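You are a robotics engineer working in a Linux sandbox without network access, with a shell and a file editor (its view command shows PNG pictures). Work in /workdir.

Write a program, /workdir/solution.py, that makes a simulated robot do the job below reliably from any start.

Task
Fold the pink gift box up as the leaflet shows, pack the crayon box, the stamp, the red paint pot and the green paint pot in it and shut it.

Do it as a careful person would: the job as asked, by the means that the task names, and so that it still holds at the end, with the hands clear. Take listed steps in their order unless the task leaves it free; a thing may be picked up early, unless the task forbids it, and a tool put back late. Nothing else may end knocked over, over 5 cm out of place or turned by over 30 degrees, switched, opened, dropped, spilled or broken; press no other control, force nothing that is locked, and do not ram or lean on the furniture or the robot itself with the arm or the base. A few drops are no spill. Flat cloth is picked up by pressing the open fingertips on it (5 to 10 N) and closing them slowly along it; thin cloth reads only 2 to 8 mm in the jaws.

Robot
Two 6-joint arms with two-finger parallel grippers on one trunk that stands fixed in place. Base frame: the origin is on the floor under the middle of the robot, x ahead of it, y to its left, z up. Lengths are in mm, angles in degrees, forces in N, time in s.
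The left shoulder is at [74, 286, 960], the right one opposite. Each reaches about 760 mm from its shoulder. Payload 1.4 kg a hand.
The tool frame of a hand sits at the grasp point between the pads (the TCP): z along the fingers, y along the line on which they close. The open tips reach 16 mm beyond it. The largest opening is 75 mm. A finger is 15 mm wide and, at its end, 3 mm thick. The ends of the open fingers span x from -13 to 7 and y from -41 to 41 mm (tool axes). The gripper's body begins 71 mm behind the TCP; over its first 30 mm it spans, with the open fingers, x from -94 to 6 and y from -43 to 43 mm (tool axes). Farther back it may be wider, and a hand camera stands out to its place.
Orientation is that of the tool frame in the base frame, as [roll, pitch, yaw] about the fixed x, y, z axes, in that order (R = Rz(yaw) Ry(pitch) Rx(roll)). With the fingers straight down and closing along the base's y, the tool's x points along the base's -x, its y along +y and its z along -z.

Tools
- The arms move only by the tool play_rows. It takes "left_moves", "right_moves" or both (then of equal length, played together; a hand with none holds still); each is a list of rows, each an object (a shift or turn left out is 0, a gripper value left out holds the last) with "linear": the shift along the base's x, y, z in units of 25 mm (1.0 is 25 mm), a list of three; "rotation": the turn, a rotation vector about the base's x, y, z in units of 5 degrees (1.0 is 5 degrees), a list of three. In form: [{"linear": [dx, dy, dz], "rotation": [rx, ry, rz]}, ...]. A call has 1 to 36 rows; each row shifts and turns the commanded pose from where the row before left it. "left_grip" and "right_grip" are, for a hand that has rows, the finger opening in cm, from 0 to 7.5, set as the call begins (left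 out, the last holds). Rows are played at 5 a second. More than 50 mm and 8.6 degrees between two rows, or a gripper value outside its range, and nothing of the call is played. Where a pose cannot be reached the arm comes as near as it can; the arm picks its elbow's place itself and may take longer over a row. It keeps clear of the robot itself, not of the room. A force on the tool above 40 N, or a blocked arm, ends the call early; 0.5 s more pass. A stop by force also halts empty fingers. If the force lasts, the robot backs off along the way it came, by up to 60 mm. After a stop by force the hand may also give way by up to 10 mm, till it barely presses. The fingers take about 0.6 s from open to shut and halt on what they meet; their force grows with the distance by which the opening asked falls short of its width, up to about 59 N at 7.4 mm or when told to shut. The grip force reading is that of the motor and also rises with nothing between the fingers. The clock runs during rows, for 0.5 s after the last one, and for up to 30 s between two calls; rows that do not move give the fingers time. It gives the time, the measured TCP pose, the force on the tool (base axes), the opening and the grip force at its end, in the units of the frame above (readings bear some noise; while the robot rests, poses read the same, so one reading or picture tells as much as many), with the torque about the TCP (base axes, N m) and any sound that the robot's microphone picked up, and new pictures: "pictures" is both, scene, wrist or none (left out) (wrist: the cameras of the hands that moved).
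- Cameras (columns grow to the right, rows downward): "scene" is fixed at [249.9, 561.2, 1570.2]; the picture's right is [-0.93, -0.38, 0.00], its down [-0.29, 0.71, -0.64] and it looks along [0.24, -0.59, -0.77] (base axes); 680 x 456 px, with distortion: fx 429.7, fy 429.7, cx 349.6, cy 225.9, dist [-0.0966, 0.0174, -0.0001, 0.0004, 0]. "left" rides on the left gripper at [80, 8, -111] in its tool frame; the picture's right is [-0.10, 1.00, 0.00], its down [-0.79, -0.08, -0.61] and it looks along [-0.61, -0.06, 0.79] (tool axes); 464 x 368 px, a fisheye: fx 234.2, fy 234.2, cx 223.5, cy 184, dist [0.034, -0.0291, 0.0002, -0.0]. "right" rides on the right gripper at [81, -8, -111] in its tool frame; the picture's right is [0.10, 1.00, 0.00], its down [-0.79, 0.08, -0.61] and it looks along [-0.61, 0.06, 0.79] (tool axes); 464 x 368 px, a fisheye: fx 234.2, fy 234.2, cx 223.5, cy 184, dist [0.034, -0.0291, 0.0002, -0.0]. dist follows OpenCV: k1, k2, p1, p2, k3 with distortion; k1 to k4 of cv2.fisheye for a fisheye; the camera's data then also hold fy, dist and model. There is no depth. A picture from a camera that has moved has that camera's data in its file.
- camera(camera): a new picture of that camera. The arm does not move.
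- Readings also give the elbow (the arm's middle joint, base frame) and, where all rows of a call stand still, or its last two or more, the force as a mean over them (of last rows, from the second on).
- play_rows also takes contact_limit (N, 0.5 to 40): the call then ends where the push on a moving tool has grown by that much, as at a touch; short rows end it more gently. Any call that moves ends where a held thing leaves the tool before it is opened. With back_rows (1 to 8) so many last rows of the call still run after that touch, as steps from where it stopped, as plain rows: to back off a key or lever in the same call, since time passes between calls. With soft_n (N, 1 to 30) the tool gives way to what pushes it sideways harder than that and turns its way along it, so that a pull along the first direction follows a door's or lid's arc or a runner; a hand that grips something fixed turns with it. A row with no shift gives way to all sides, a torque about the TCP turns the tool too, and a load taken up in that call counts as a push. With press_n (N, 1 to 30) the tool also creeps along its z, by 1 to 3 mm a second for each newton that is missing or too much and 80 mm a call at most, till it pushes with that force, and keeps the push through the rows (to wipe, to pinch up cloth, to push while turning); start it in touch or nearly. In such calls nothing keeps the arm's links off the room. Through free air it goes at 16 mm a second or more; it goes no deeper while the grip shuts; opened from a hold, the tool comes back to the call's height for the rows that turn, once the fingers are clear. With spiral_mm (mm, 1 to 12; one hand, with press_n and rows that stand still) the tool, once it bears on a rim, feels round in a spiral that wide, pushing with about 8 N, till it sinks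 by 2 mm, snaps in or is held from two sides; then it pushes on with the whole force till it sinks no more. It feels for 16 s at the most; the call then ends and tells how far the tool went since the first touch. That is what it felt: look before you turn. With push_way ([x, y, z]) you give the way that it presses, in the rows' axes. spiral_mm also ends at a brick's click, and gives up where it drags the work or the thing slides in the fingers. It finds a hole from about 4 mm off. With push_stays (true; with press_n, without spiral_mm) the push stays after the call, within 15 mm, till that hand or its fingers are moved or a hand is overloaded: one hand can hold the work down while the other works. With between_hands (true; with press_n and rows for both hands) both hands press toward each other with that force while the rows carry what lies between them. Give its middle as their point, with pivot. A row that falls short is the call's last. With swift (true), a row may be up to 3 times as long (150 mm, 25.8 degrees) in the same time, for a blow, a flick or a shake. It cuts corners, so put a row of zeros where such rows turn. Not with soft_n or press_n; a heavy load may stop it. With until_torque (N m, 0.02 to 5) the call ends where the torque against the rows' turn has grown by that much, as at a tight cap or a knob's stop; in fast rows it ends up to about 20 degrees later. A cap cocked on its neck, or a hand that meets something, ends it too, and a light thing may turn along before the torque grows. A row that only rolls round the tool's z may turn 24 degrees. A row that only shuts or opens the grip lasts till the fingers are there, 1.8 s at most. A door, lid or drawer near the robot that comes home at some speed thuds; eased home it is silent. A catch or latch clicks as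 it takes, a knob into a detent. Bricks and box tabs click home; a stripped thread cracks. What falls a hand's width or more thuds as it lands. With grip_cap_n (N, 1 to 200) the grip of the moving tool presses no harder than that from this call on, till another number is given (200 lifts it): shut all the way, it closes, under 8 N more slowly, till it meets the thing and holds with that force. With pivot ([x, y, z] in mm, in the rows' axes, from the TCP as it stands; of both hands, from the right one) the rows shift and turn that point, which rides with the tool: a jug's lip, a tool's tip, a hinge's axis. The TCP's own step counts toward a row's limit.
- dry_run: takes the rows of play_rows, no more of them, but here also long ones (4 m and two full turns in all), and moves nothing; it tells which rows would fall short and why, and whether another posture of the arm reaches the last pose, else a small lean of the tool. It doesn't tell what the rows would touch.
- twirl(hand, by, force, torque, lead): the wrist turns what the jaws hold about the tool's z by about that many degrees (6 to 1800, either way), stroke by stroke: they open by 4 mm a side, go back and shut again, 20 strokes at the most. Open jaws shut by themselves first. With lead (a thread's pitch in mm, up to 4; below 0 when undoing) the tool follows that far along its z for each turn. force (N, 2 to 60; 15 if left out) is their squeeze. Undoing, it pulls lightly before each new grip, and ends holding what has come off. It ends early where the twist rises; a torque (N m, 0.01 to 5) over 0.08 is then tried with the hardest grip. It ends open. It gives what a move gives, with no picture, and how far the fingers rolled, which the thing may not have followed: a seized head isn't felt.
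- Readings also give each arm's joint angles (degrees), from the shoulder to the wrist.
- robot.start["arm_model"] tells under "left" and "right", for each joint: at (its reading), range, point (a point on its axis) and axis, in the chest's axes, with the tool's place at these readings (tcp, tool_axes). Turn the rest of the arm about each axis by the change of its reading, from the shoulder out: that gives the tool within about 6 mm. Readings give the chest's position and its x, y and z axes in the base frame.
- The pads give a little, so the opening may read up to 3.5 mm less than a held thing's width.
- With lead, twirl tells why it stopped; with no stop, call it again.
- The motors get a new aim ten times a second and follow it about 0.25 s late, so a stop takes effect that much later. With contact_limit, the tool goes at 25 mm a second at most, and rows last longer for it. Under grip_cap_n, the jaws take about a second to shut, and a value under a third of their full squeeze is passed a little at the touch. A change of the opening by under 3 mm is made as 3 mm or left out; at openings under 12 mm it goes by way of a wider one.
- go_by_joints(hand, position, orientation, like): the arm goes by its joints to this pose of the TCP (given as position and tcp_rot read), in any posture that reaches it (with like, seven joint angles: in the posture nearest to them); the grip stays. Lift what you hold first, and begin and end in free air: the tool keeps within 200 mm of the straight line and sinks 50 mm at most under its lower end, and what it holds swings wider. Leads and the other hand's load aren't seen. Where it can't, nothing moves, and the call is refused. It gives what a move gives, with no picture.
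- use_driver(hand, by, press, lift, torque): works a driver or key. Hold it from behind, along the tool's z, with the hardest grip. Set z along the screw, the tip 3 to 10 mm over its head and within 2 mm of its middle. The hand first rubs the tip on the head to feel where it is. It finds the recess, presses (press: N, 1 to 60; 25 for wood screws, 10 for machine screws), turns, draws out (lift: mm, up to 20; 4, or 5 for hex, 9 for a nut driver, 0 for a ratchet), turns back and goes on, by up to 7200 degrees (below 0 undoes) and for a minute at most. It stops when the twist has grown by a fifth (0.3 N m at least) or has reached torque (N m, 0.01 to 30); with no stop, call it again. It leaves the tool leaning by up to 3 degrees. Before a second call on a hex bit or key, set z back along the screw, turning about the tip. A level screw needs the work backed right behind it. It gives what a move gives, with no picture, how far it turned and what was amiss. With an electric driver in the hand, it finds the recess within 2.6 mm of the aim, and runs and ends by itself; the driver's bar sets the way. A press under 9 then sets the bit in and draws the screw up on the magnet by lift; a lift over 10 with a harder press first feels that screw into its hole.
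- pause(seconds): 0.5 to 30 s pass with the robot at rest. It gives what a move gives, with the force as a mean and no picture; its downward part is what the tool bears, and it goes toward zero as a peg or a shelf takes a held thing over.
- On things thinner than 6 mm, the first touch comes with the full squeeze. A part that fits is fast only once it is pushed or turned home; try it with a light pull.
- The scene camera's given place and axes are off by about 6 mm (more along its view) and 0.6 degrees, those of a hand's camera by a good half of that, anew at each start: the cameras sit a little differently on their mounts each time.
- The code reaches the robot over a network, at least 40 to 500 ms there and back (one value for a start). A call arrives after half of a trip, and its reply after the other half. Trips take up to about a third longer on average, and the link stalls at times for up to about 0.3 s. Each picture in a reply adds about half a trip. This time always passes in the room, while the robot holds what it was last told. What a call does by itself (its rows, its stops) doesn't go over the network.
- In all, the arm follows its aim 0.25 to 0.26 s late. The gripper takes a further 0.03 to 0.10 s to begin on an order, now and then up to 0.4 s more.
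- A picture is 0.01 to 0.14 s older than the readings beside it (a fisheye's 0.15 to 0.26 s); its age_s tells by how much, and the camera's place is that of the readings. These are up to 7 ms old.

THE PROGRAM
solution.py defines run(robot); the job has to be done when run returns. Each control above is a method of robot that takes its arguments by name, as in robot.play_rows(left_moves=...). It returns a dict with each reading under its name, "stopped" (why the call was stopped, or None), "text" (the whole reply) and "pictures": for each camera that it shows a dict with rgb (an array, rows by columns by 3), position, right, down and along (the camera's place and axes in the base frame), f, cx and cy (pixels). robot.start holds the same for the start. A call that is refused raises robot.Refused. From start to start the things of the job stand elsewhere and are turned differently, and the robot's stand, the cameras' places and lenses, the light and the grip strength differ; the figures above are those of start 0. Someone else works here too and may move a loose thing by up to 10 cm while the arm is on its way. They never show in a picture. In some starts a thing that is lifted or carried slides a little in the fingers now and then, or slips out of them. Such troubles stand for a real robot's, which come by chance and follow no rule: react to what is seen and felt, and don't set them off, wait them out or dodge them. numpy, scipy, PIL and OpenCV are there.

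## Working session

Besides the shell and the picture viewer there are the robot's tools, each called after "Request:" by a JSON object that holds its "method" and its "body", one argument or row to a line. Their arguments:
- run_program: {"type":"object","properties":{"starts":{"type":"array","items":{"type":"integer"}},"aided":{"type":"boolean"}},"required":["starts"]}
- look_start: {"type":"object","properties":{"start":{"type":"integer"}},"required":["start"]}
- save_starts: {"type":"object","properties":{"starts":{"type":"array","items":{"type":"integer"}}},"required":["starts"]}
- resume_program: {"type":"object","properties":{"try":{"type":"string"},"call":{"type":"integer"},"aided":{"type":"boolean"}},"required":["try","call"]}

Start 0 reads:
t: 0.0
left_position: [271.7, 41.6, 952.6]
left_tcp_rot: [-179.9, 0.6, -179.9]
left_ft_force: [0.1, 1.3, -0.1]
left_torque: [-0.02, -0.05, -0.03]
left_finger_gap: 75.1
left_gripper_force: 0.0
left_joint angles: [45.5, 19.9, 0.0, 87.2, 72.4, 90.3, 45.5]
left_elbow: [136.9, 222.1, 1207.9]
right_position: [223.0, -503.4, 951.3]
right_tcp_rot: [-179.5, -0.6, 179.8]
right_ft_force: [0.0, 0.1, 0.3]
right_torque: [-0.04, 0.03, 0.0]
right_finger_gap: 75.1
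right_gripper_force: 0.0
right_joint angles: [-44.1, 4.4, 0.0, 106.6, 69.0, 90.7, -43.9]
right_elbow: [88.9, -328.2, 1223.2]
chest position: [-0.0, -0.1, 959.9]
chest axes: [[1.0, 0.0, 0.0], [0.0, 1.0, 0.0], [0.0, 0.0, 1.0]]
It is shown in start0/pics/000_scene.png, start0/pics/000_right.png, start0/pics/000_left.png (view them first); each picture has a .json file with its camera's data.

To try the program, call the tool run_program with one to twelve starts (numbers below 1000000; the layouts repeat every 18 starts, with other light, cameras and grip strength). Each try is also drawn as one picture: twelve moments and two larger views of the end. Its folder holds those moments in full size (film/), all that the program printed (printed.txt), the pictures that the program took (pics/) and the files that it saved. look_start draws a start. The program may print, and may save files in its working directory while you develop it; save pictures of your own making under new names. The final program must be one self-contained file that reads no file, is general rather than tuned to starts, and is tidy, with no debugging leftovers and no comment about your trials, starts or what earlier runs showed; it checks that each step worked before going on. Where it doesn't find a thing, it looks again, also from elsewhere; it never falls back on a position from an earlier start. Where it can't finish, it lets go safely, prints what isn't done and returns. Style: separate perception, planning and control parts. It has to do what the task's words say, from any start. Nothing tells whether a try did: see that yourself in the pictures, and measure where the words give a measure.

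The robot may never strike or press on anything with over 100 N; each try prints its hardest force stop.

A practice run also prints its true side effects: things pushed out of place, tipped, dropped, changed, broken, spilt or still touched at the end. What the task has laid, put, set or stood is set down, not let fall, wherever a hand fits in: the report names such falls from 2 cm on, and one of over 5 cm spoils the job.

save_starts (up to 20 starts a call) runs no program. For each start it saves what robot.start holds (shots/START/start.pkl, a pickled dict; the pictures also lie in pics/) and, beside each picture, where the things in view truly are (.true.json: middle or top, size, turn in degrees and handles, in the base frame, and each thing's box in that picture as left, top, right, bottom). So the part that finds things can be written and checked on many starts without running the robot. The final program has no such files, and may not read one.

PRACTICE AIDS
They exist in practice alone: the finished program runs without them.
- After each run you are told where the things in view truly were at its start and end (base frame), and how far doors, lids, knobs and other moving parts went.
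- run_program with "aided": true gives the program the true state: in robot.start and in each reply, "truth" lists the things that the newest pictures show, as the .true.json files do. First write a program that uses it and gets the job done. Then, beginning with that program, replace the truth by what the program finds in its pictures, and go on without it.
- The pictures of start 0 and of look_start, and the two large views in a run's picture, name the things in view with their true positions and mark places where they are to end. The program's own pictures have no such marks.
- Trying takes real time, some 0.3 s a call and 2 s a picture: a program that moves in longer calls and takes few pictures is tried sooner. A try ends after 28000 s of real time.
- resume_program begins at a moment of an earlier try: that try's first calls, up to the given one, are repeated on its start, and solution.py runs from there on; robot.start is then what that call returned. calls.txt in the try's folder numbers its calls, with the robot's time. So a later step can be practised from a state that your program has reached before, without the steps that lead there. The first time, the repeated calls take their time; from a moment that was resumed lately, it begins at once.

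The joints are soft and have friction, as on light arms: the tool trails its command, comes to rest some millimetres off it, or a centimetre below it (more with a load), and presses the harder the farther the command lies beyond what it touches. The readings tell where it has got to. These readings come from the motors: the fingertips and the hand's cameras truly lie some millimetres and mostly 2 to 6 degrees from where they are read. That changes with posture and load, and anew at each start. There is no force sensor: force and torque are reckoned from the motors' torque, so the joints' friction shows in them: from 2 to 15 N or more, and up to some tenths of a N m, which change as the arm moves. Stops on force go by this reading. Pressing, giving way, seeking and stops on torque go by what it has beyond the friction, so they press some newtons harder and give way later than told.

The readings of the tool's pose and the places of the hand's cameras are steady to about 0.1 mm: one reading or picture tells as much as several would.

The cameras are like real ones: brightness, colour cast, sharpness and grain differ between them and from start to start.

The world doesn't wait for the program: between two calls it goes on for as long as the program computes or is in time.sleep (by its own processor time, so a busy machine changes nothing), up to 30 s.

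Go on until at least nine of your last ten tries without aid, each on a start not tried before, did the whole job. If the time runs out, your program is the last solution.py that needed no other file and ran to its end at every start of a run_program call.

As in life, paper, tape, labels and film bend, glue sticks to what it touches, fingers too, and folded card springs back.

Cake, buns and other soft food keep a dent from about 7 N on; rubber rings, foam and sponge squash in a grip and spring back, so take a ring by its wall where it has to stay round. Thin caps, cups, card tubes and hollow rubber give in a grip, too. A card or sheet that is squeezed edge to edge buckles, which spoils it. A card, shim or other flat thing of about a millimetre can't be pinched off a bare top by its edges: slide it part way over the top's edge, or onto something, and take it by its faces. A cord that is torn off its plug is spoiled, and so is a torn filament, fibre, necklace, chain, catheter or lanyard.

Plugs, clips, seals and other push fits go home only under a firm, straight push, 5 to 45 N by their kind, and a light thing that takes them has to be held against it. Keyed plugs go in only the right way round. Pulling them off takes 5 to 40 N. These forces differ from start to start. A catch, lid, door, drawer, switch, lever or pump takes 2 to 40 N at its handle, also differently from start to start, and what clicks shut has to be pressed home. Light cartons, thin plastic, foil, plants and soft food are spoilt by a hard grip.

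```bash
cd /workdir; ls -laR . | head -50; cat start0/pics/*.json; nproc; free -g; python3 -c "import cv2, numpy, scipy; print(cv2.__version__, numpy.__version__, scipy.__version__)"; pip list 2>/dev/null
```

```text
.:
total 16
drwxr-xr-x  4 agent agent 4096 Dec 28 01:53 .
drwxr-xr-x 22 root  root  4096 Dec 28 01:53 ..
drwxr-xr-x  2 agent agent 4096 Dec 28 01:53 pics
drwxr-xr-x  3 agent agent 4096 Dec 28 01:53 start0

./pics:
total 8
drwxr-xr-x 2 agent agent 4096 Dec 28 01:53 .
drwxr-xr-x 4 agent agent 4096 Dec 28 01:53 ..

./start0:
total 12
drwxr-xr-x 3 agent agent 4096 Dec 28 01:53 .
drwxr-xr-x 4 agent agent 4096 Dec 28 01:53 ..
drwxr-xr-x 2 agent agent 4096 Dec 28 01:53 pics

./start0/pics:
total 936
drwxr-xr-x 2 agent agent   4096 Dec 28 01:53 .
drwxr-xr-x 3 agent agent   4096 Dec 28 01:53 ..
-rw-r--r-- 1 agent agent    269 Jan  1  1970 000_left.json
-rw-r--r-- 1 agent agent 274532 Jan  1  1970 000_left.png
-rw-r--r-- 1 agent agent    271 Jan  1  1970 000_right.json
-rw-r--r-- 1 agent agent 231657 Jan  1  1970 000_right.png
-rw-r--r-- 1 agent agent    274 Jan  1  1970 000_scene.json
-rw-r--r-- 1 agent agent 422244 Jan  1  1970 000_scene.png
{"position": [190.5, 49.4, 1061.5], "right": [0.0946, 0.9955, 0.0001], "down": [0.7813, -0.0744, 0.6197], "along": [0.6169, -0.0586, -0.7849], "f": 234.2, "cx": 223.5, "cy": 184.0, "fy": 234.2, "dist": [0.034, -0.0291, 0.0002, -0.0], "model": "fisheye", "age_s": 0.201}{"position": [143.6, -509.6, 1063.1], "right": [-0.0969, 0.9953, -0.0067], "down": [0.7934, 0.0814, 0.6031], "along": [0.6009, 0.0531, -0.7975], "f": 234.2, "cx": 223.5, "cy": 184.0, "fy": 234.2, "dist": [0.034, -0.0291, 0.0002, -0.0], "model": "fisheye", "age_s": 0.209}{"position": [249.9, 561.2, 1570.2], "right": [-0.9261, -0.3772, 0.0], "down": [-0.2898, 0.7114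, -0.6403], "along": [0.2415, -0.593, -0.7681], "f": 429.7, "cx": 349.6, "cy": 225.9, "fy": 429.7, "dist": [-0.0966, 0.0174, -0.0001, 0.0004, 0], "model": "radial", "age_s": 0.04}2
               total        used        free      shared  buff/cache   available
Mem:               3           0           3           0           0           3
Swap:              0           0           0
4.12.0 2.3.5 1.16.1
```

View /workdir/start0/pics/000_scene.png

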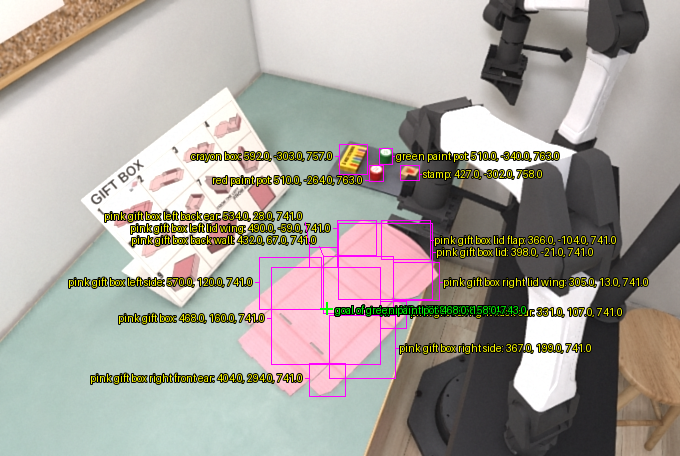

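View /workdir/start0/pics/000_left.png

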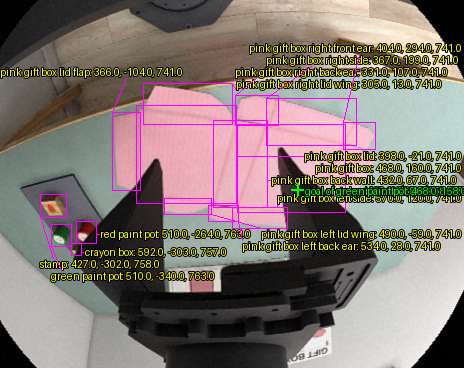

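View /workdir/start0/pics/000_right.png

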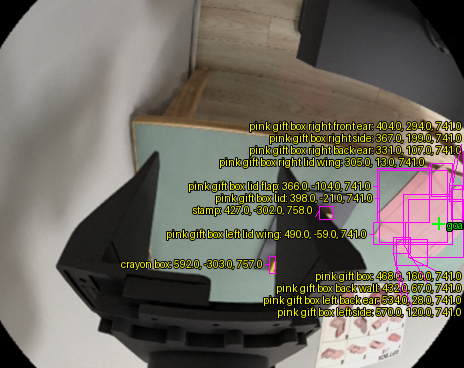

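Request:
{"method": "save_starts", "body": {
  "starts": [0,1,2,3,4,5,6,7,8,9,10,11,12,13,14,15,16,17]
}}

```text
shots/0: start.pkl, pics/000_scene.true.json, pics/000_right.true.json, pics/000_left.true.json
shots/1: start.pkl, pics/000_scene.true.json, pics/000_right.true.json, pics/000_left.true.json
shots/2: start.pkl, pics/000_scene.true.json, pics/000_right.true.json, pics/000_left.true.json
shots/3: start.pkl, pics/000_scene.true.json, pics/000_right.true.json, pics/000_left.true.json
shots/4: start.pkl, pics/000_scene.true.json, pics/000_right.true.json, pics/000_left.true.json
shots/5: start.pkl, pics/000_scene.true.json, pics/000_right.true.json, pics/000_left.true.json
shots/6: start.pkl, pics/000_scene.true.json, pics/000_right.true.json, pics/000_left.true.json
shots/7: start.pkl, pics/000_scene.true.json, pics/000_right.true.json, pics/000_left.true.json
shots/8: start.pkl, pics/000_scene.true.json, pics/000_right.true.json, pics/000_left.true.json
shots/9: start.pkl, pics/000_scene.true.json, pics/000_right.true.json, pics/000_left.true.json
shots/10: start.pkl, pics/000_scene.true.json, pics/000_right.true.json, pics/000_left.true.json
shots/11: start.pkl, pics/000_scene.true.json, pics/000_right.true.json, pics/000_left.true.json
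shots/12: start.pkl, pics/000_scene.true.json, pics/000_right.true.json, pics/000_left.true.json
shots/13: start.pkl, pics/000_scene.true.json, pics/000_right.true.json, pics/000_left.true.json
shots/14: start.pkl, pics/000_scene.true.json, pics/000_right.true.json, pics/000_left.true.json
shots/15: start.pkl, pics/000_scene.true.json, pics/000_right.true.json, pics/000_left.true.json
shots/16: start.pkl, pics/000_scene.true.json, pics/000_right.true.json, pics/000_left.true.json
shots/17: start.pkl, pics/000_scene.true.json, pics/000_right.true.json, pics/000_left.true.json
```

```bash
cd /workdir; ls -la shots/0 shots/0/pics; cat shots/0/pics/000_scene.true.json; python3 -c "
import pickle
s=pickle.load(open('shots/0/start.pkl','rb'))
for k,v in s.items():
    if k=='pictures':
        for c,p in v.items(): print(c,{a:(b if a!='rgb' else b.shape) for a,b in p.items()})
    else: print(k,v)
"
```

```text
shots/0:
total 1928
drwxr-xr-x  3 agent agent    4096 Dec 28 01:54 .
drwxr-xr-x 20 agent agent    4096 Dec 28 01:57 ..
drwxr-xr-x  2 agent agent    4096 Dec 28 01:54 pics
-rw-r--r--  1 agent agent 1959678 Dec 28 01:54 start.pkl

shots/0/pics:
total 904
drwxr-xr-x 2 agent agent   4096 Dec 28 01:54 .
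drwxr-xr-x 3 agent agent   4096 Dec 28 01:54 ..
-rw-r--r-- 1 agent agent    269 Jan  1  1970 000_left.json
-rw-r--r-- 1 agent agent 262032 Jan  1  1970 000_left.png
-rw-r--r-- 1 agent agent   3351 Jan  1  1970 000_left.true.json
-rw-r--r-- 1 agent agent    271 Jan  1  1970 000_right.json
-rw-r--r-- 1 agent agent 214080 Jan  1  1970 000_right.png
-rw-r--r-- 1 agent agent   3304 Jan  1  1970 000_right.true.json
-rw-r--r-- 1 agent agent    274 Jan  1  1970 000_scene.json
-rw-r--r-- 1 agent agent 411223 Jan  1  1970 000_scene.png
-rw-r--r-- 1 agent agent   3362 Jan  1  1970 000_scene.true.json
{"time_s": 0.0, "things": [{"name": "pink gift box", "centre": [468.0, 160.0, 741.0], "size": [173.0, 153.0, 3.0], "yaw": 159.0, "tilt": 0, "foot_top_z": [740.0, 743.0], "box": [271, 267, 380, 364]}, {"name": "crayon box", "centre": [592.0, -303.0, 757.0], "size": [95.0, 52.0, 18.0], "yaw": -87.0, "tilt": 0, "foot_top_z": [748.0, 766.0], "box": [339, 144, 367, 174]}, {"name": "pink gift box inside", "top": [468.0, 158.0, 743.0], "size": [146.0, 116.0], "yaw": 159.0}, {"name": "stamp", "centre": [427.0, -302.0, 758.0], "size": [40.0, 40.0, 21.0], "yaw": -96.0, "tilt": 0, "foot_top_z": [748.0, 769.0], "box": [400, 165, 419, 180]}, {"name": "red paint pot", "centre": [510.0, -264.0, 763.0], "size": [38.0, 38.0, 31.0], "yaw": -110.0, "tilt": 0, "foot_top_z": [748.0, 779.0], "box": [369, 165, 383, 181]}, {"name": "green paint pot", "centre": [510.0, -340.0, 763.0], "size": [38.0, 38.0, 31.0], "yaw": -70.0, "tilt": 0, "foot_top_z": [748.0, 779.0], "box": [379, 148, 392, 164]}, {"name": "pink gift box right lid wing", "centre": [305.0, 13.0, 741.0], "handles": [[290.0, 7.0, 741.0]], "moves": "turns", "axis": [0.36, 0.93, 0.0], "pivot": [322.0, 9.0, 741.0], "now": 0.0, "shut_open": [90.0, 0.0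], "box": [393, 262, 439, 300]}, {"name": "pink gift box right back ear", "centre": [331.0, 107.0, 741.0], "handles": [[328.0, 88.0, 741.0]], "moves": "turns", "axis": [-0.93, 0.36, 0.0], "pivot": [340.0, 131.0, 741.0], "now": 0.0, "shut_open": [90.0, 0.0], "box": [380, 301, 406, 328]}, {"name": "pink gift box lid", "centre": [398.0, -21.0, 741.0], "moves": "turns", "axis": [-0.93, 0.36, 0.0], "pivot": [424.0, 46.0, 741.0], "now": 0.0, "shut_open": [90.0, 0.0], "box": [338, 223, 432, 299]}, {"name": "pink gift box back wall", "centre": [432.0, 67.0, 741.0], "moves": "turns", "axis": [-0.93, 0.36, 0.0], "pivot": [441.0, 88.0, 741.0], "now": -0.0, "shut_open": [90.0, 0.0], "box": [323, 256, 393, 313]}, {"name": "pink gift box lid flap", "centre": [366.0, -104.0, 741.0], "handles": [[362.0, -114.0, 741.0]], "moves": "turns", "axis": [-0.93, 0.36, 0.0], "pivot": [372.0, -87.0, 741.0], "now": 0.0, "shut_open": [90.0, 0.0], "box": [381, 220, 430, 259]}, {"name": "pink gift box right side", "centre": [367.0, 199.0, 741.0], "moves": "turns", "axis": [0.36, 0.93, 0.0], "pivot": [388.0, 191.0, 741.0], "now": 0.0, "shut_open": [90.0, 0.0], "box": [329, 315, 395, 378]}, {"name": "pink gift box left lid wing", "centre": [490.0, -59.0, 741.0], "handles": [[497.0, -73.0, 741.0]], "moves": "turns", "axis": [-0.36, -0.93, 0.0], "pivot": [475.0, -50.0, 741.0], "now": 0.0, "shut_open": [90.0, 0.0], "box": [337, 220, 376, 255]}, {"name": "pink gift box left back ear", "centre": [534.0, 28.0, 741.0], "handles": [[519.0, 14.0, 741.0]], "moves": "turns", "axis": [-0.93, 0.36, 0.0], "pivot": [544.0, 52.0, 741.0], "now": 0.0, "shut_open": [90.0, 0.0], "box": [309, 247, 337, 267]}, {"name": "pink gift box right front ear", "centre": [404.0, 294.0, 741.0], "handles": [[416.0, 313.0, 741.0]], "moves":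 "turns", "axis": [0.93, -0.36, 0.0], "pivot": [393.0, 268.0, 741.0], "now": -0.0, "shut_open": [90.0, 0.0], "box": [309, 363, 345, 396]}, {"name": "pink gift box left side", "centre": [570.0, 120.0, 741.0], "moves": "turns", "axis": [-0.36, -0.93, 0.0], "pivot": [549.0, 128.0, 741.0], "now": 0.0, "shut_open": [90.0, 0.0], "box": [259, 257, 321, 309]}]}stopped None
text t: 0.0
left_position: [271.7, 41.6, 952.6]
left_tcp_rot: [-179.9, 0.6, -179.9]
left_ft_force: [0.1, 1.3, -0.1]
left_torque: [-0.02, -0.05, -0.03]
left_finger_gap: 75.1
left_gripper_force: 0.0
left_joint angles: [45.5, 19.9, 0.0, 87.2, 72.4, 90.3, 45.5]
left_elbow: [136.9, 222.1, 1207.9]
right_position: [223.0, -503.4, 951.3]
right_tcp_rot: [-179.5, -0.6, 179.8]
right_ft_force: [0.0, 0.1, 0.3]
right_torque: [-0.04, 0.03, 0.0]
right_finger_gap: 75.1
right_gripper_force: 0.0
right_joint angles: [-44.1, 4.4, 0.0, 106.6, 69.0, 90.7, -43.9]
right_elbow: [88.9, -328.2, 1223.2]
chest position: [-0.0, -0.1, 959.9]
chest axes: [[1.0, 0.0, 0.0], [0.0, 1.0, 0.0], [0.0, 0.0, 1.0]]
t 0.0
left_position [271.7, 41.6, 952.6]
left_tcp_rot [-179.9, 0.6, -179.9]
left_ft_force [0.1, 1.3, -0.1]
left_torque [-0.02, -0.05, -0.03]
left_finger_gap 75.1
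left_gripper_force 0.0
left_joint angles [45.5, 19.9, 0.0, 87.2, 72.4, 90.3, 45.5]
left_elbow [136.9, 222.1, 1207.9]
right_position [223.0, -503.4, 951.3]
right_tcp_rot [-179.5, -0.6, 179.8]
right_ft_force [0.0, 0.1, 0.3]
right_torque [-0.04, 0.03, 0.0]
right_finger_gap 75.1
right_gripper_force 0.0
right_joint angles [-44.1, 4.4, 0.0, 106.6, 69.0, 90.7, -43.9]
right_elbow [88.9, -328.2, 1223.2]
chest position [-0.0, -0.1, 959.9]
chest axes [[1.0, 0.0, 0.0], [0.0, 1.0, 0.0], [0.0, 0.0, 1.0]]
scene {'position': array([ 249.9,  561.2, 1570.2]), 'right': array([-0.9261, -0.3772,  0.    ]), 'down': array([-0.2898,  0.7114, -0.6403]), 'along': array([ 0.2415, -0.593 , -0.7681]), 'f': 429.7, 'cx': 349.6, 'cy': 225.9, 'fy': 429.7, 'dist': array([-0.0966,  0.0174, -0.0001,  0.0004,  0.    ]), 'model': 'radial', 'age_s': 0.04, 'rgb': (456, 680, 3)}
right {'position': array([ 143.6, -509.6, 1063.1]), 'right': array([-0.0969,  0.9953, -0.0067]), 'down': array([0.7934, 0.0814, 0.6031]), 'along': array([ 0.6009,  0.0531, -0.7975]), 'f': 234.2, 'cx': 223.5, 'cy': 184.0, 'fy': 234.2, 'dist': array([ 0.034 , -0.0291,  0.0002, -0.    ]), 'model': 'fisheye', 'age_s': 0.209, 'rgb': (368, 464, 3)}
left {'position': array([ 190.5,   49.4, 1061.5]), 'right': array([9.460e-02, 9.955e-01, 1.000e-04]), 'down': array([ 0.7813, -0.0744,  0.6197]), 'along': array([ 0.6169, -0.0586, -0.7849]), 'f': 234.2, 'cx': 223.5, 'cy': 184.0, 'fy': 234.2, 'dist': array([ 0.034 , -0.0291,  0.0002, -0.    ]), 'model': 'fisheye', 'age_s': 0.201, 'rgb': (368, 464, 3)}
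arm_model {'left': {'at': [45.46, 19.9, 0.0, 87.25, 72.38, 90.35, 45.51], 'range': [[-148.0, 173.0], [-88.0, 118.0], [0.0, 0.0], [2.0, 175.0], [-88.0, 88.0], [2.0, 178.0], [-118.0, 118.0]], 'point': [[60.0, 300.0, -40.9], [74.0, 285.7, 0.0], [74.0, 285.7, 0.0], [137.0, 221.7, 248.2], [313.6, 42.2, 233.4], [341.8, 13.6, 159.7], [314.4, 41.7, 124.1]], 'axis': [[0.0, 0.0, -1.0], [0.7128, 0.7014, 0.0], [0.0, 0.0, 0.0], [0.7128, 0.7014, 0.0], [0.7128, 0.7014, 0.0], [0.7014, -0.7127, 0.0083], [-0.0101, 0.0017, 0.9999]], 'slides': [False, False, False, False, False, False, False], 'tcp': [271.8, 41.5, -7.4], 'tool_axes': [[-1.0, -0.0009, -0.0101], [-0.0009, 1.0, -0.0017], [0.0101, -0.0017, -0.9999]]}, 'right': {'at': [-44.08, 4.4, 0.0, 106.65, 69.03, 90.74, -43.92], 'range': [[-148.0, 173.0], [-88.0, 118.0], [0.0, 0.0], [2.0, 175.0], [-88.0, 88.0], [2.0, 178.0], [-118.0, 118.0]], 'point': [[60.0, -300.0, -40.9], [74.4, -313.9, 0.0], [74.4, -313.9, 0.0], [88.9, -328.0, 263.2], [268.7, -502.0, 231.3], [297.0, -529.5, 157.2], [268.2, -502.3, 122.0]], 'axis': [[0.0, 0.0, 1.0], [0.6956, 0.7184, 0.0], [0.0, 0.0, 0.0], [0.6956, 0.7184, 0.0], [0.6956, 0.7184, 0.0], [-0.7184, 0.6956, 0.0012], [-0.0098, -0.0084, -0.9999]], 'slides': [False, False, False, False, False, False, False], 'tcp': [223.0, -503.3, -8.6], 'tool_axes': [[-1.0, 0.0027, 0.0097], [0.0027, 1.0, -0.0084], [-0.0098, -0.0084, -0.9999]]}}
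```

```bash
cd /workdir; python3 -c "
import cv2
im=cv2.imread('shots/0/pics/000_scene.png')
cv2.imwrite('/tmp/a.png',cv2.resize(im,None,fx=2.4,fy=2.4,interpolation=cv2.INTER_CUBIC))
cv2.imwrite('/tmp/b.png',cv2.resize(im[70:320,70:310],None,fx=5,fy=5,interpolation=cv2.INTER_CUBIC))
"
```

```text
(no output)
```

View /tmp/a.png

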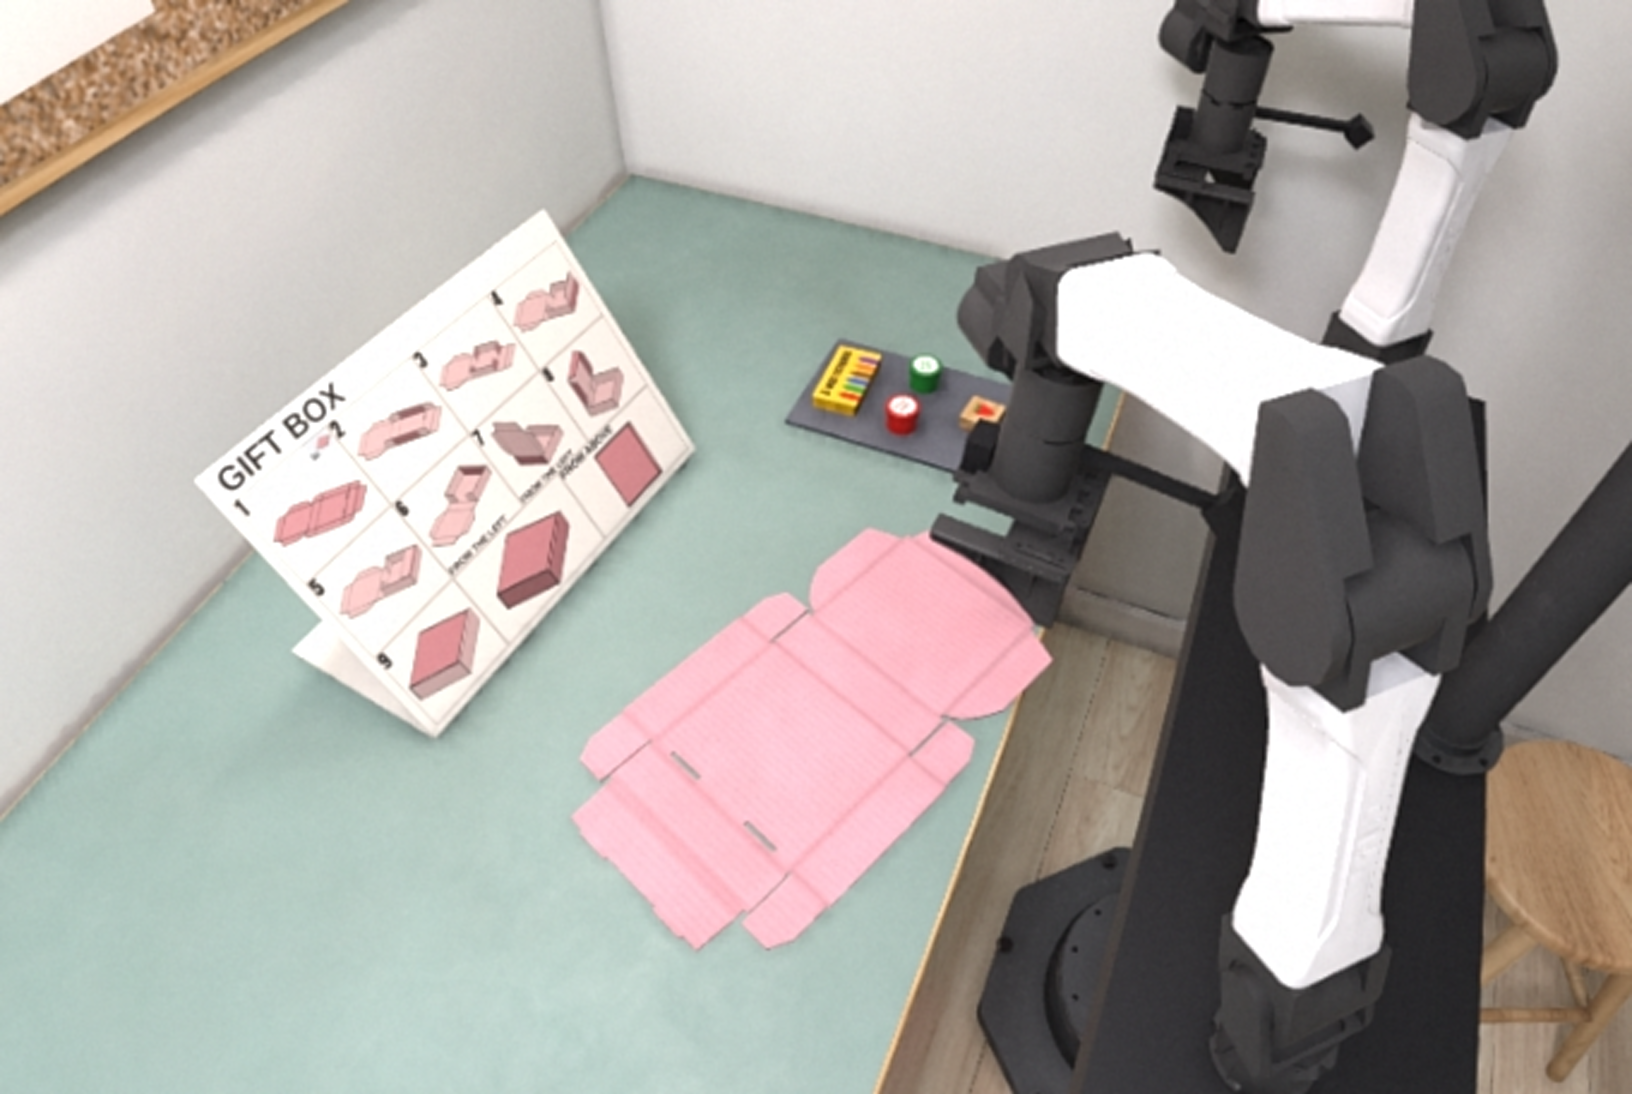

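View /tmp/b.png

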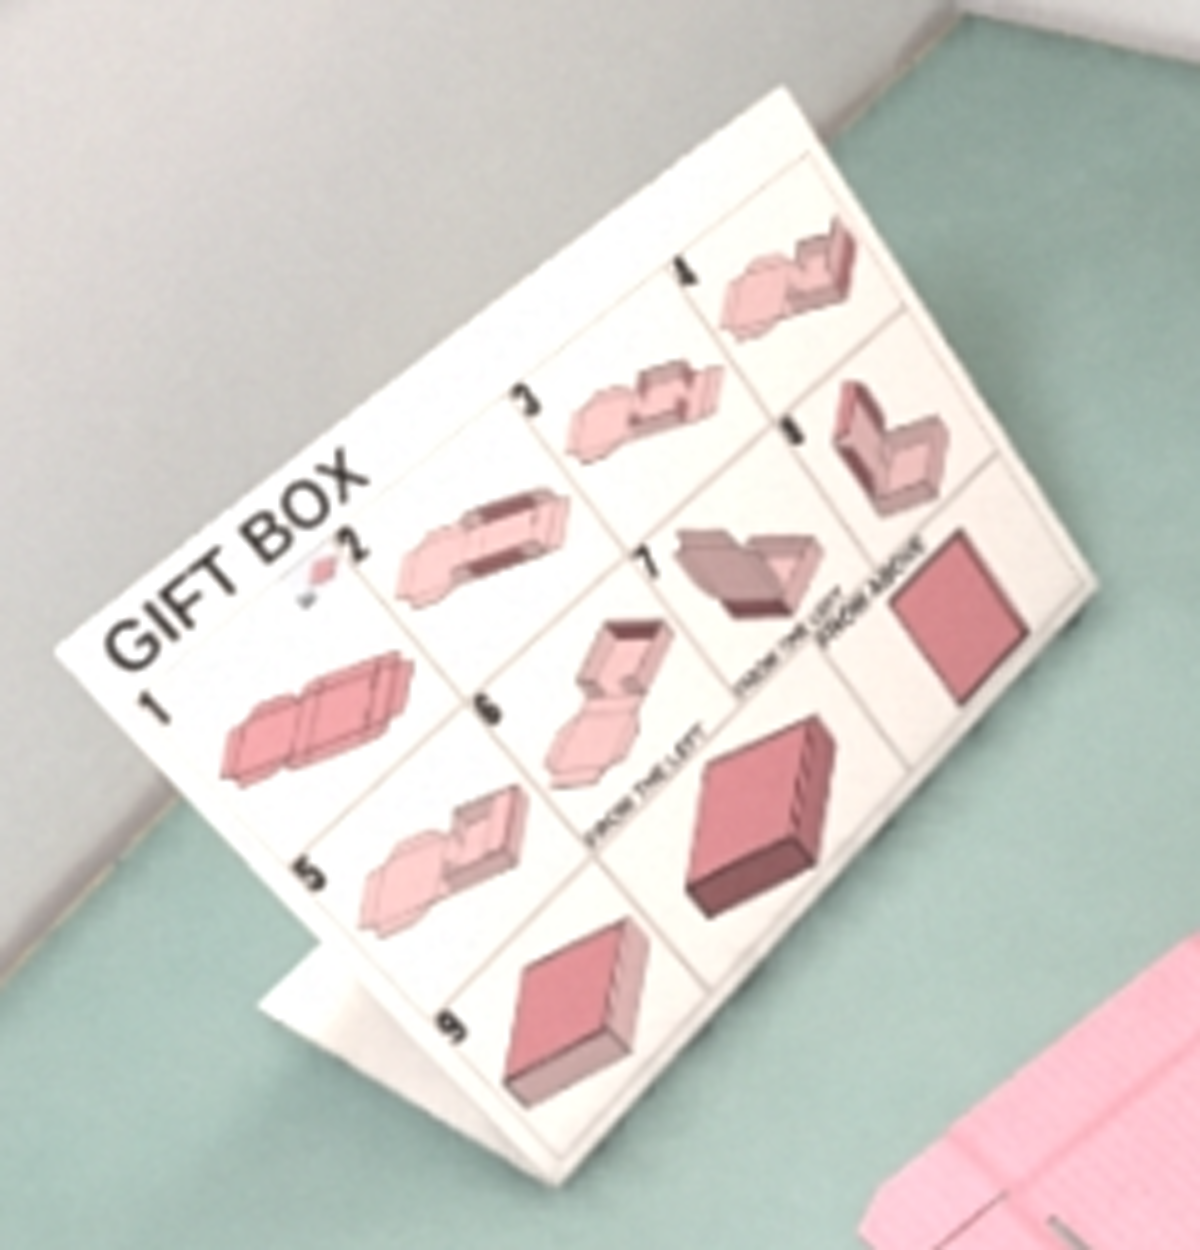

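```bash
cd /workdir; python3 -c "
import cv2,numpy as np
for k in range(2):
    ims=[cv2.imread(f'shots/{i}/pics/000_scene.png') for i in range(9*k,9*k+9)]
    for i,im in enumerate(ims): cv2.putText(im,str(9*k+i),(10,30),0,1,(0,0,255),2)
    cv2.imwrite(f'/tmp/m{k}.png',np.vstack([np.hstack(ims[3*r:3*r+3]) for r in range(3)]))
import json,pickle
for i in range(18):
    T={}
    for c in ['scene','left','right']:
        for t in json.load(open(f'shots/{i}/pics/000_{c}.true.json'))['things']: T[t['name']]=t
    s=pickle.load(open(f'shots/{i}/start.pkl','rb'))
    print(i,'L',s['left_position'],'R',s['right_position'],'cam',s['pictures']['scene']['position'], s['chest position'])
    for n,t in T.items():
        if 'gift box ' not in n or 'inside' in n: print('    ',n,t.get('centre',t.get('top')),t.get('size'),t.get('yaw'))
"
```

```text
0 L [271.7, 41.6, 952.6] R [223.0, -503.4, 951.3] cam [ 249.9  561.2 1570.2] [-0.0, -0.1, 959.9]
     pink gift box [468.0, 160.0, 741.0] [173.0, 153.0, 3.0] 159.0
     crayon box [592.0, -303.0, 757.0] [95.0, 52.0, 18.0] -87.0
     pink gift box inside [468.0, 158.0, 743.0] [146.0, 116.0] 159.0
     stamp [427.0, -302.0, 758.0] [40.0, 40.0, 21.0] -96.0
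     red paint pot [510.0, -264.0, 763.0] [38.0, 38.0, 31.0] -110.0
     green paint pot [510.0, -340.0, 763.0] [38.0, 38.0, 31.0] -70.0
1 L [255.4, 97.3, 1011.6] R [306.4, -133.8, 1010.8] cam [-623.2  895.5 1937.8] [0.0, 0.0, 959.9]
     pink gift box [430.0, 256.0, 741.0] [173.0, 153.0, 3.0] 161.0
     crayon box [521.0, -176.0, 757.0] [95.0, 52.0, 18.0] -81.0
     pink gift box inside [429.0, 254.0, 743.0] [146.0, 116.0] 161.0
     stamp [357.0, -193.0, 758.0] [40.0, 40.0, 21.0] -90.0
     red paint pot [436.0, -147.0, 763.0] [38.0, 38.0, 31.0] -104.0
     green paint pot [443.0, -222.0, 763.0] [38.0, 38.0, 31.0] -64.0
     goods board [436.0, -185.0, 744.0] [160.0, 260.0, 8.0] -84.0
2 L [355.5, 170.4, 952.4] R [354.1, -174.2, 952.3] cam [  15.9  955.7 1690.4] [-0.2, -0.0, 959.8]
     pink gift box [439.0, 268.0, 741.0] [173.0, 153.0, 3.0] -152.0
     crayon box [516.0, -230.0, 757.0] [95.0, 52.0, 18.0] -100.0
     pink gift box inside [439.0, 266.0, 743.0] [146.0, 116.0] -152.0
     stamp [355.0, -194.0, 758.0] [40.0, 40.0, 21.0] -109.0
     red paint pot [444.0, -175.0, 763.0] [38.0, 38.0, 31.0] -123.0
     green paint pot [427.0, -249.0, 763.0] [38.0, 38.0, 31.0] -83.0
     goods board [433.0, -211.0, 744.0] [160.0, 260.0, 8.0] -103.0
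3 L [309.9, 124.5, 953.1] R [360.1, -163.6, 952.3] cam [ 137.6  648.1 1574. ] [0.0, 0.0, 959.8]
     pink gift box [393.0, 248.0, 741.0] [173.0, 153.0, 3.0] -153.0
     crayon box [533.0, -165.0, 757.0] [95.0, 52.0, 18.0] -59.0
     pink gift box inside [394.0, 246.0, 743.0] [146.0, 116.0] -153.0
     stamp [386.0, -241.0, 758.0] [40.0, 40.0, 21.0] -68.0
     red paint pot [442.0, -169.0, 763.0] [38.0, 38.0, 31.0] -82.0
     green paint pot [478.0, -237.0, 763.0] [38.0, 38.0, 31.0] -42.0
     goods board [457.0, -204.0, 744.0] [160.0, 260.0, 8.0] -62.0
4 L [261.7, 83.1, 1011.5] R [236.6, -491.2, 1010.2] cam [-383.4  694.9 1600.6] [-0.1, 0.1, 960.1]
     pink gift box [477.0, 191.0, 741.0] [173.0, 153.0, 3.0] -156.0
     crayon box [548.0, -262.0, 757.0] [95.0, 52.0, 18.0] -86.0
     pink gift box inside [478.0, 189.0, 743.0] [146.0, 116.0] -156.0
     stamp [384.0, -265.0, 758.0] [40.0, 40.0, 21.0] -95.0
     red paint pot [466.0, -226.0, 763.0] [38.0, 38.0, 31.0] -109.0
     green paint pot [467.0, -302.0, 763.0] [38.0, 38.0, 31.0] -69.0
     goods board [464.0, -264.0, 744.0] [160.0, 260.0, 8.0] -89.0
5 L [308.1, 127.7, 1011.2] R [300.8, -144.7, 1010.9] cam [ 117.2  756.8 1353.3] [-0.1, -0.2, 959.9]
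     pink gift box [498.0, 237.0, 741.0] [173.0, 153.0, 3.0] -171.0
     crayon box [598.0, -196.0, 757.0] [95.0, 52.0, 18.0] -92.0
     pink gift box inside [499.0, 235.0, 743.0] [146.0, 116.0] -171.0
     stamp [434.0, -183.0, 758.0] [40.0, 40.0, 21.0] -101.0
     red paint pot [519.0, -152.0, 763.0] [38.0, 38.0, 31.0] -115.0
     green paint pot [513.0, -228.0, 763.0] [38.0, 38.0, 31.0] -75.0
     goods board [513.0, -189.0, 744.0] [160.0, 260.0, 8.0] -95.0
6 L [266.1, 65.4, 1011.2] R [233.3, -495.3, 1009.9] cam [ 224.   619.3 1572.7] [-0.0, 0.2, 959.8]
     pink gift box [399.0, 164.0, 741.0] [173.0, 153.0, 3.0] -148.0
     crayon box [396.0, -259.0, 757.0] [95.0, 52.0, 18.0] 100.0
     pink gift box inside [400.0, 162.0, 743.0] [146.0, 116.0] -148.0
     stamp [560.0, -239.0, 758.0] [40.0, 40.0, 21.0] 91.0
     red paint pot [482.0, -287.0, 763.0] [38.0, 38.0, 31.0] 77.0
     green paint pot [473.0, -211.0, 763.0] [38.0, 38.0, 31.0] 117.0
7 L [309.2, 129.1, 1011.2] R [241.8, -125.9, 1033.8] cam [  42.3  687.4 1482.2] [-0.0, -0.0, 960.1]
     pink gift box [362.0, 237.0, 741.0] [173.0, 153.0, 3.0] 167.0
     crayon box [486.0, -213.0, 757.0] [95.0, 52.0, 18.0] -86.0
     pink gift box inside [361.0, 236.0, 743.0] [146.0, 116.0] 167.0
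     stamp [321.0, -215.0, 758.0] [40.0, 40.0, 21.0] -95.0
     red paint pot [403.0, -176.0, 763.0] [38.0, 38.0, 31.0] -109.0
     green paint pot [404.0, -252.0, 763.0] [38.0, 38.0, 31.0] -69.0
     goods board [401.0, -214.0, 744.0] [160.0, 260.0, 8.0] -89.0
8 L [264.6, 73.9, 1010.4] R [325.1, -223.1, 1011.3] cam [-120.7  974.2 1548.1] [0.0, 0.1, 959.8]
     pink gift box [414.0, 241.0, 741.0] [173.0, 153.0, 3.0] 179.0
     crayon box [414.0, -242.0, 757.0] [95.0, 52.0, 18.0] 114.0
     pink gift box inside [414.0, 240.0, 743.0] [146.0, 116.0] 179.0
     stamp [568.0, -182.0, 758.0] [40.0, 40.0, 21.0] 105.0
     red paint pot [505.0, -248.0, 763.0] [38.0, 38.0, 31.0] 91.0
     green paint pot [477.0, -177.0, 763.0] [38.0, 38.0, 31.0] 131.0
     goods board [494.0, -211.0, 744.0] [160.0, 260.0, 8.0] 111.0
9 L [267.0, 64.3, 1011.2] R [315.3, -237.7, 1010.9] cam [  94.2  857.3 1663.9] [-0.0, -0.1, 959.9]
     pink gift box [484.0, 127.0, 741.0] [173.0, 153.0, 3.0] 172.0
     crayon box [339.0, -297.0, 757.0] [95.0, 52.0, 18.0] 91.0
     pink gift box inside [484.0, 125.0, 743.0] [146.0, 116.0] 172.0
     stamp [504.0, -302.0, 758.0] [40.0, 40.0, 21.0] 82.0
     red paint pot [420.0, -338.0, 763.0] [38.0, 38.0, 31.0] 68.0
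     green paint pot [423.0, -262.0, 763.0] [38.0, 38.0, 31.0] 108.0
     goods board [424.0, -300.0, 744.0] [160.0, 260.0, 8.0] 88.0
10 L [289.7, 165.5, 1011.2] R [261.7, -79.8, 1010.7] cam [  73.8  693.8 1498. ] [-0.1, 0.1, 960.0]
     pink gift box [440.0, 271.0, 741.0] [173.0, 153.0, 3.0] -161.0
     crayon box [512.0, -181.0, 757.0] [95.0, 52.0, 18.0] -102.0
     pink gift box inside [440.0, 269.0, 743.0] [146.0, 116.0] -161.0
     stamp [353.0, -140.0, 758.0] [40.0, 40.0, 21.0] -111.0
     red paint pot [443.0, -124.0, 763.0] [38.0, 38.0, 31.0] -125.0
     green paint pot [423.0, -197.0, 763.0] [38.0, 38.0, 31.0] -85.0
     goods board [430.0, -160.0, 744.0] [160.0, 260.0, 8.0] -105.0
11 L [272.0, 36.9, 1011.9] R [290.7, -266.1, 1011.1] cam [-152.9  819.8 1667.1] [0.1, -0.0, 959.9]
     pink gift box [401.0, 124.0, 741.0] [173.0, 153.0, 3.0] -179.0
     crayon box [475.0, -313.0, 757.0] [95.0, 52.0, 18.0] -88.0
     pink gift box inside [402.0, 122.0, 743.0] [146.0, 116.0] -179.0
     stamp [310.0, -309.0, 758.0] [40.0, 40.0, 21.0] -97.0
     red paint pot [394.0, -273.0, 763.0] [38.0, 38.0, 31.0] -111.0
     green paint pot [392.0, -349.0, 763.0] [38.0, 38.0, 31.0] -71.0
     goods board [390.0, -311.0, 744.0] [160.0, 260.0, 8.0] -91.0
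12 L [268.9, 56.4, 953.0] R [334.3, -213.2, 994.0] cam [ 177.4  530.7 1536.2] [0.0, 0.1, 960.1]
     pink gift box [440.0, 128.0, 741.0] [173.0, 153.0, 3.0] 146.0
     crayon box [571.0, -225.0, 757.0] [95.0, 52.0, 18.0] -87.0
     pink gift box inside [439.0, 127.0, 743.0] [146.0, 116.0] 146.0
     stamp [406.0, -225.0, 758.0] [40.0, 40.0, 21.0] -96.0
     red paint pot [489.0, -187.0, 763.0] [38.0, 38.0, 31.0] -110.0
     green paint pot [489.0, -263.0, 763.0] [38.0, 38.0, 31.0] -70.0
     goods board [486.0, -225.0, 744.0] [160.0, 260.0, 8.0] -90.0
13 L [265.9, 68.2, 1011.6] R [286.4, -176.9, 1010.9] cam [ 361.   716.  1467.2] [0.0, 0.2, 960.2]
     pink gift box [461.0, 213.0, 741.0] [173.0, 153.0, 3.0] 175.0
     crayon box [602.0, -194.0, 757.0] [95.0, 52.0, 18.0] -79.0
     pink gift box inside [461.0, 211.0, 743.0] [146.0, 116.0] 175.0
     stamp [439.0, -218.0, 758.0] [40.0, 40.0, 21.0] -88.0
     red paint pot [516.0, -168.0, 763.0] [38.0, 38.0, 31.0] -102.0
     green paint pot [527.0, -244.0, 763.0] [38.0, 38.0, 31.0] -62.0
     goods board [518.0, -207.0, 744.0] [160.0, 260.0, 8.0] -82.0
14 L [267.2, 55.4, 1011.6] R [246.4, -482.4, 1009.6] cam [-234.4 1092.1 1980.8] [0.1, 0.0, 960.0]
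     pink gift box [497.0, 198.0, 741.0] [173.0, 153.0, 3.0] -160.0
     crayon box [599.0, -242.0, 757.0] [95.0, 52.0, 18.0] -93.0
     pink gift box inside [498.0, 196.0, 743.0] [146.0, 116.0] -160.0
     stamp [435.0, -224.0, 758.0] [40.0, 40.0, 21.0] -102.0
     red paint pot [521.0, -195.0, 763.0] [38.0, 38.0, 31.0] -116.0
     green paint pot [513.0, -271.0, 763.0] [38.0, 38.0, 31.0] -76.0
15 L [269.2, 40.3, 953.2] R [218.0, -509.6, 951.3] cam [  33.1 1266.1 1763.3] [0.1, 0.0, 959.9]
     pink gift box [438.0, 107.0, 741.0] [173.0, 153.0, 3.0] 158.0
     crayon box [620.0, -289.0, 757.0] [95.0, 52.0, 18.0] -82.0
     pink gift box inside [437.0, 105.0, 743.0] [146.0, 116.0] 158.0
     stamp [455.0, -305.0, 758.0] [40.0, 40.0, 21.0] -91.0
     red paint pot [534.0, -259.0, 763.0] [38.0, 38.0, 31.0] -105.0
     green paint pot [542.0, -335.0, 763.0] [38.0, 38.0, 31.0] -65.0
16 L [256.1, 91.4, 1000.5] R [243.9, -484.1, 951.5] cam [ 145.6  521.8 1595.6] [0.1, -0.0, 960.2]
     pink gift box [441.0, 211.0, 741.0] [173.0, 153.0, 3.0] 154.0
     crayon box [561.0, -232.0, 757.0] [95.0, 52.0, 18.0] -84.0
     pink gift box inside [441.0, 209.0, 743.0] [146.0, 116.0] 154.0
     stamp [396.0, -242.0, 758.0] [40.0, 40.0, 21.0] -93.0
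     red paint pot [477.0, -199.0, 763.0] [38.0, 38.0, 31.0] -107.0
     green paint pot [482.0, -275.0, 763.0] [38.0, 38.0, 31.0] -67.0
     goods board [476.0, -237.0, 744.0] [160.0, 260.0, 8.0] -87.0
17 L [346.6, 188.8, 951.8] R [326.6, -71.8, 952.1] cam [ 192.5  808.2 1443.4] [0.1, 0.1, 959.9]
     pink gift box [356.0, 318.0, 741.0] [173.0, 153.0, 3.0] 180.0
     crayon box [461.0, -144.0, 757.0] [95.0, 52.0, 18.0] -88.0
     pink gift box inside [356.0, 317.0, 743.0] [146.0, 116.0] 180.0
     stamp [296.0, -142.0, 758.0] [40.0, 40.0, 21.0] -97.0
     red paint pot [379.0, -105.0, 763.0] [38.0, 38.0, 31.0] -111.0
     green paint pot [378.0, -181.0, 763.0] [38.0, 38.0, 31.0] -71.0
     goods board [376.0, -143.0, 744.0] [160.0, 260.0, 8.0] -91.0
```

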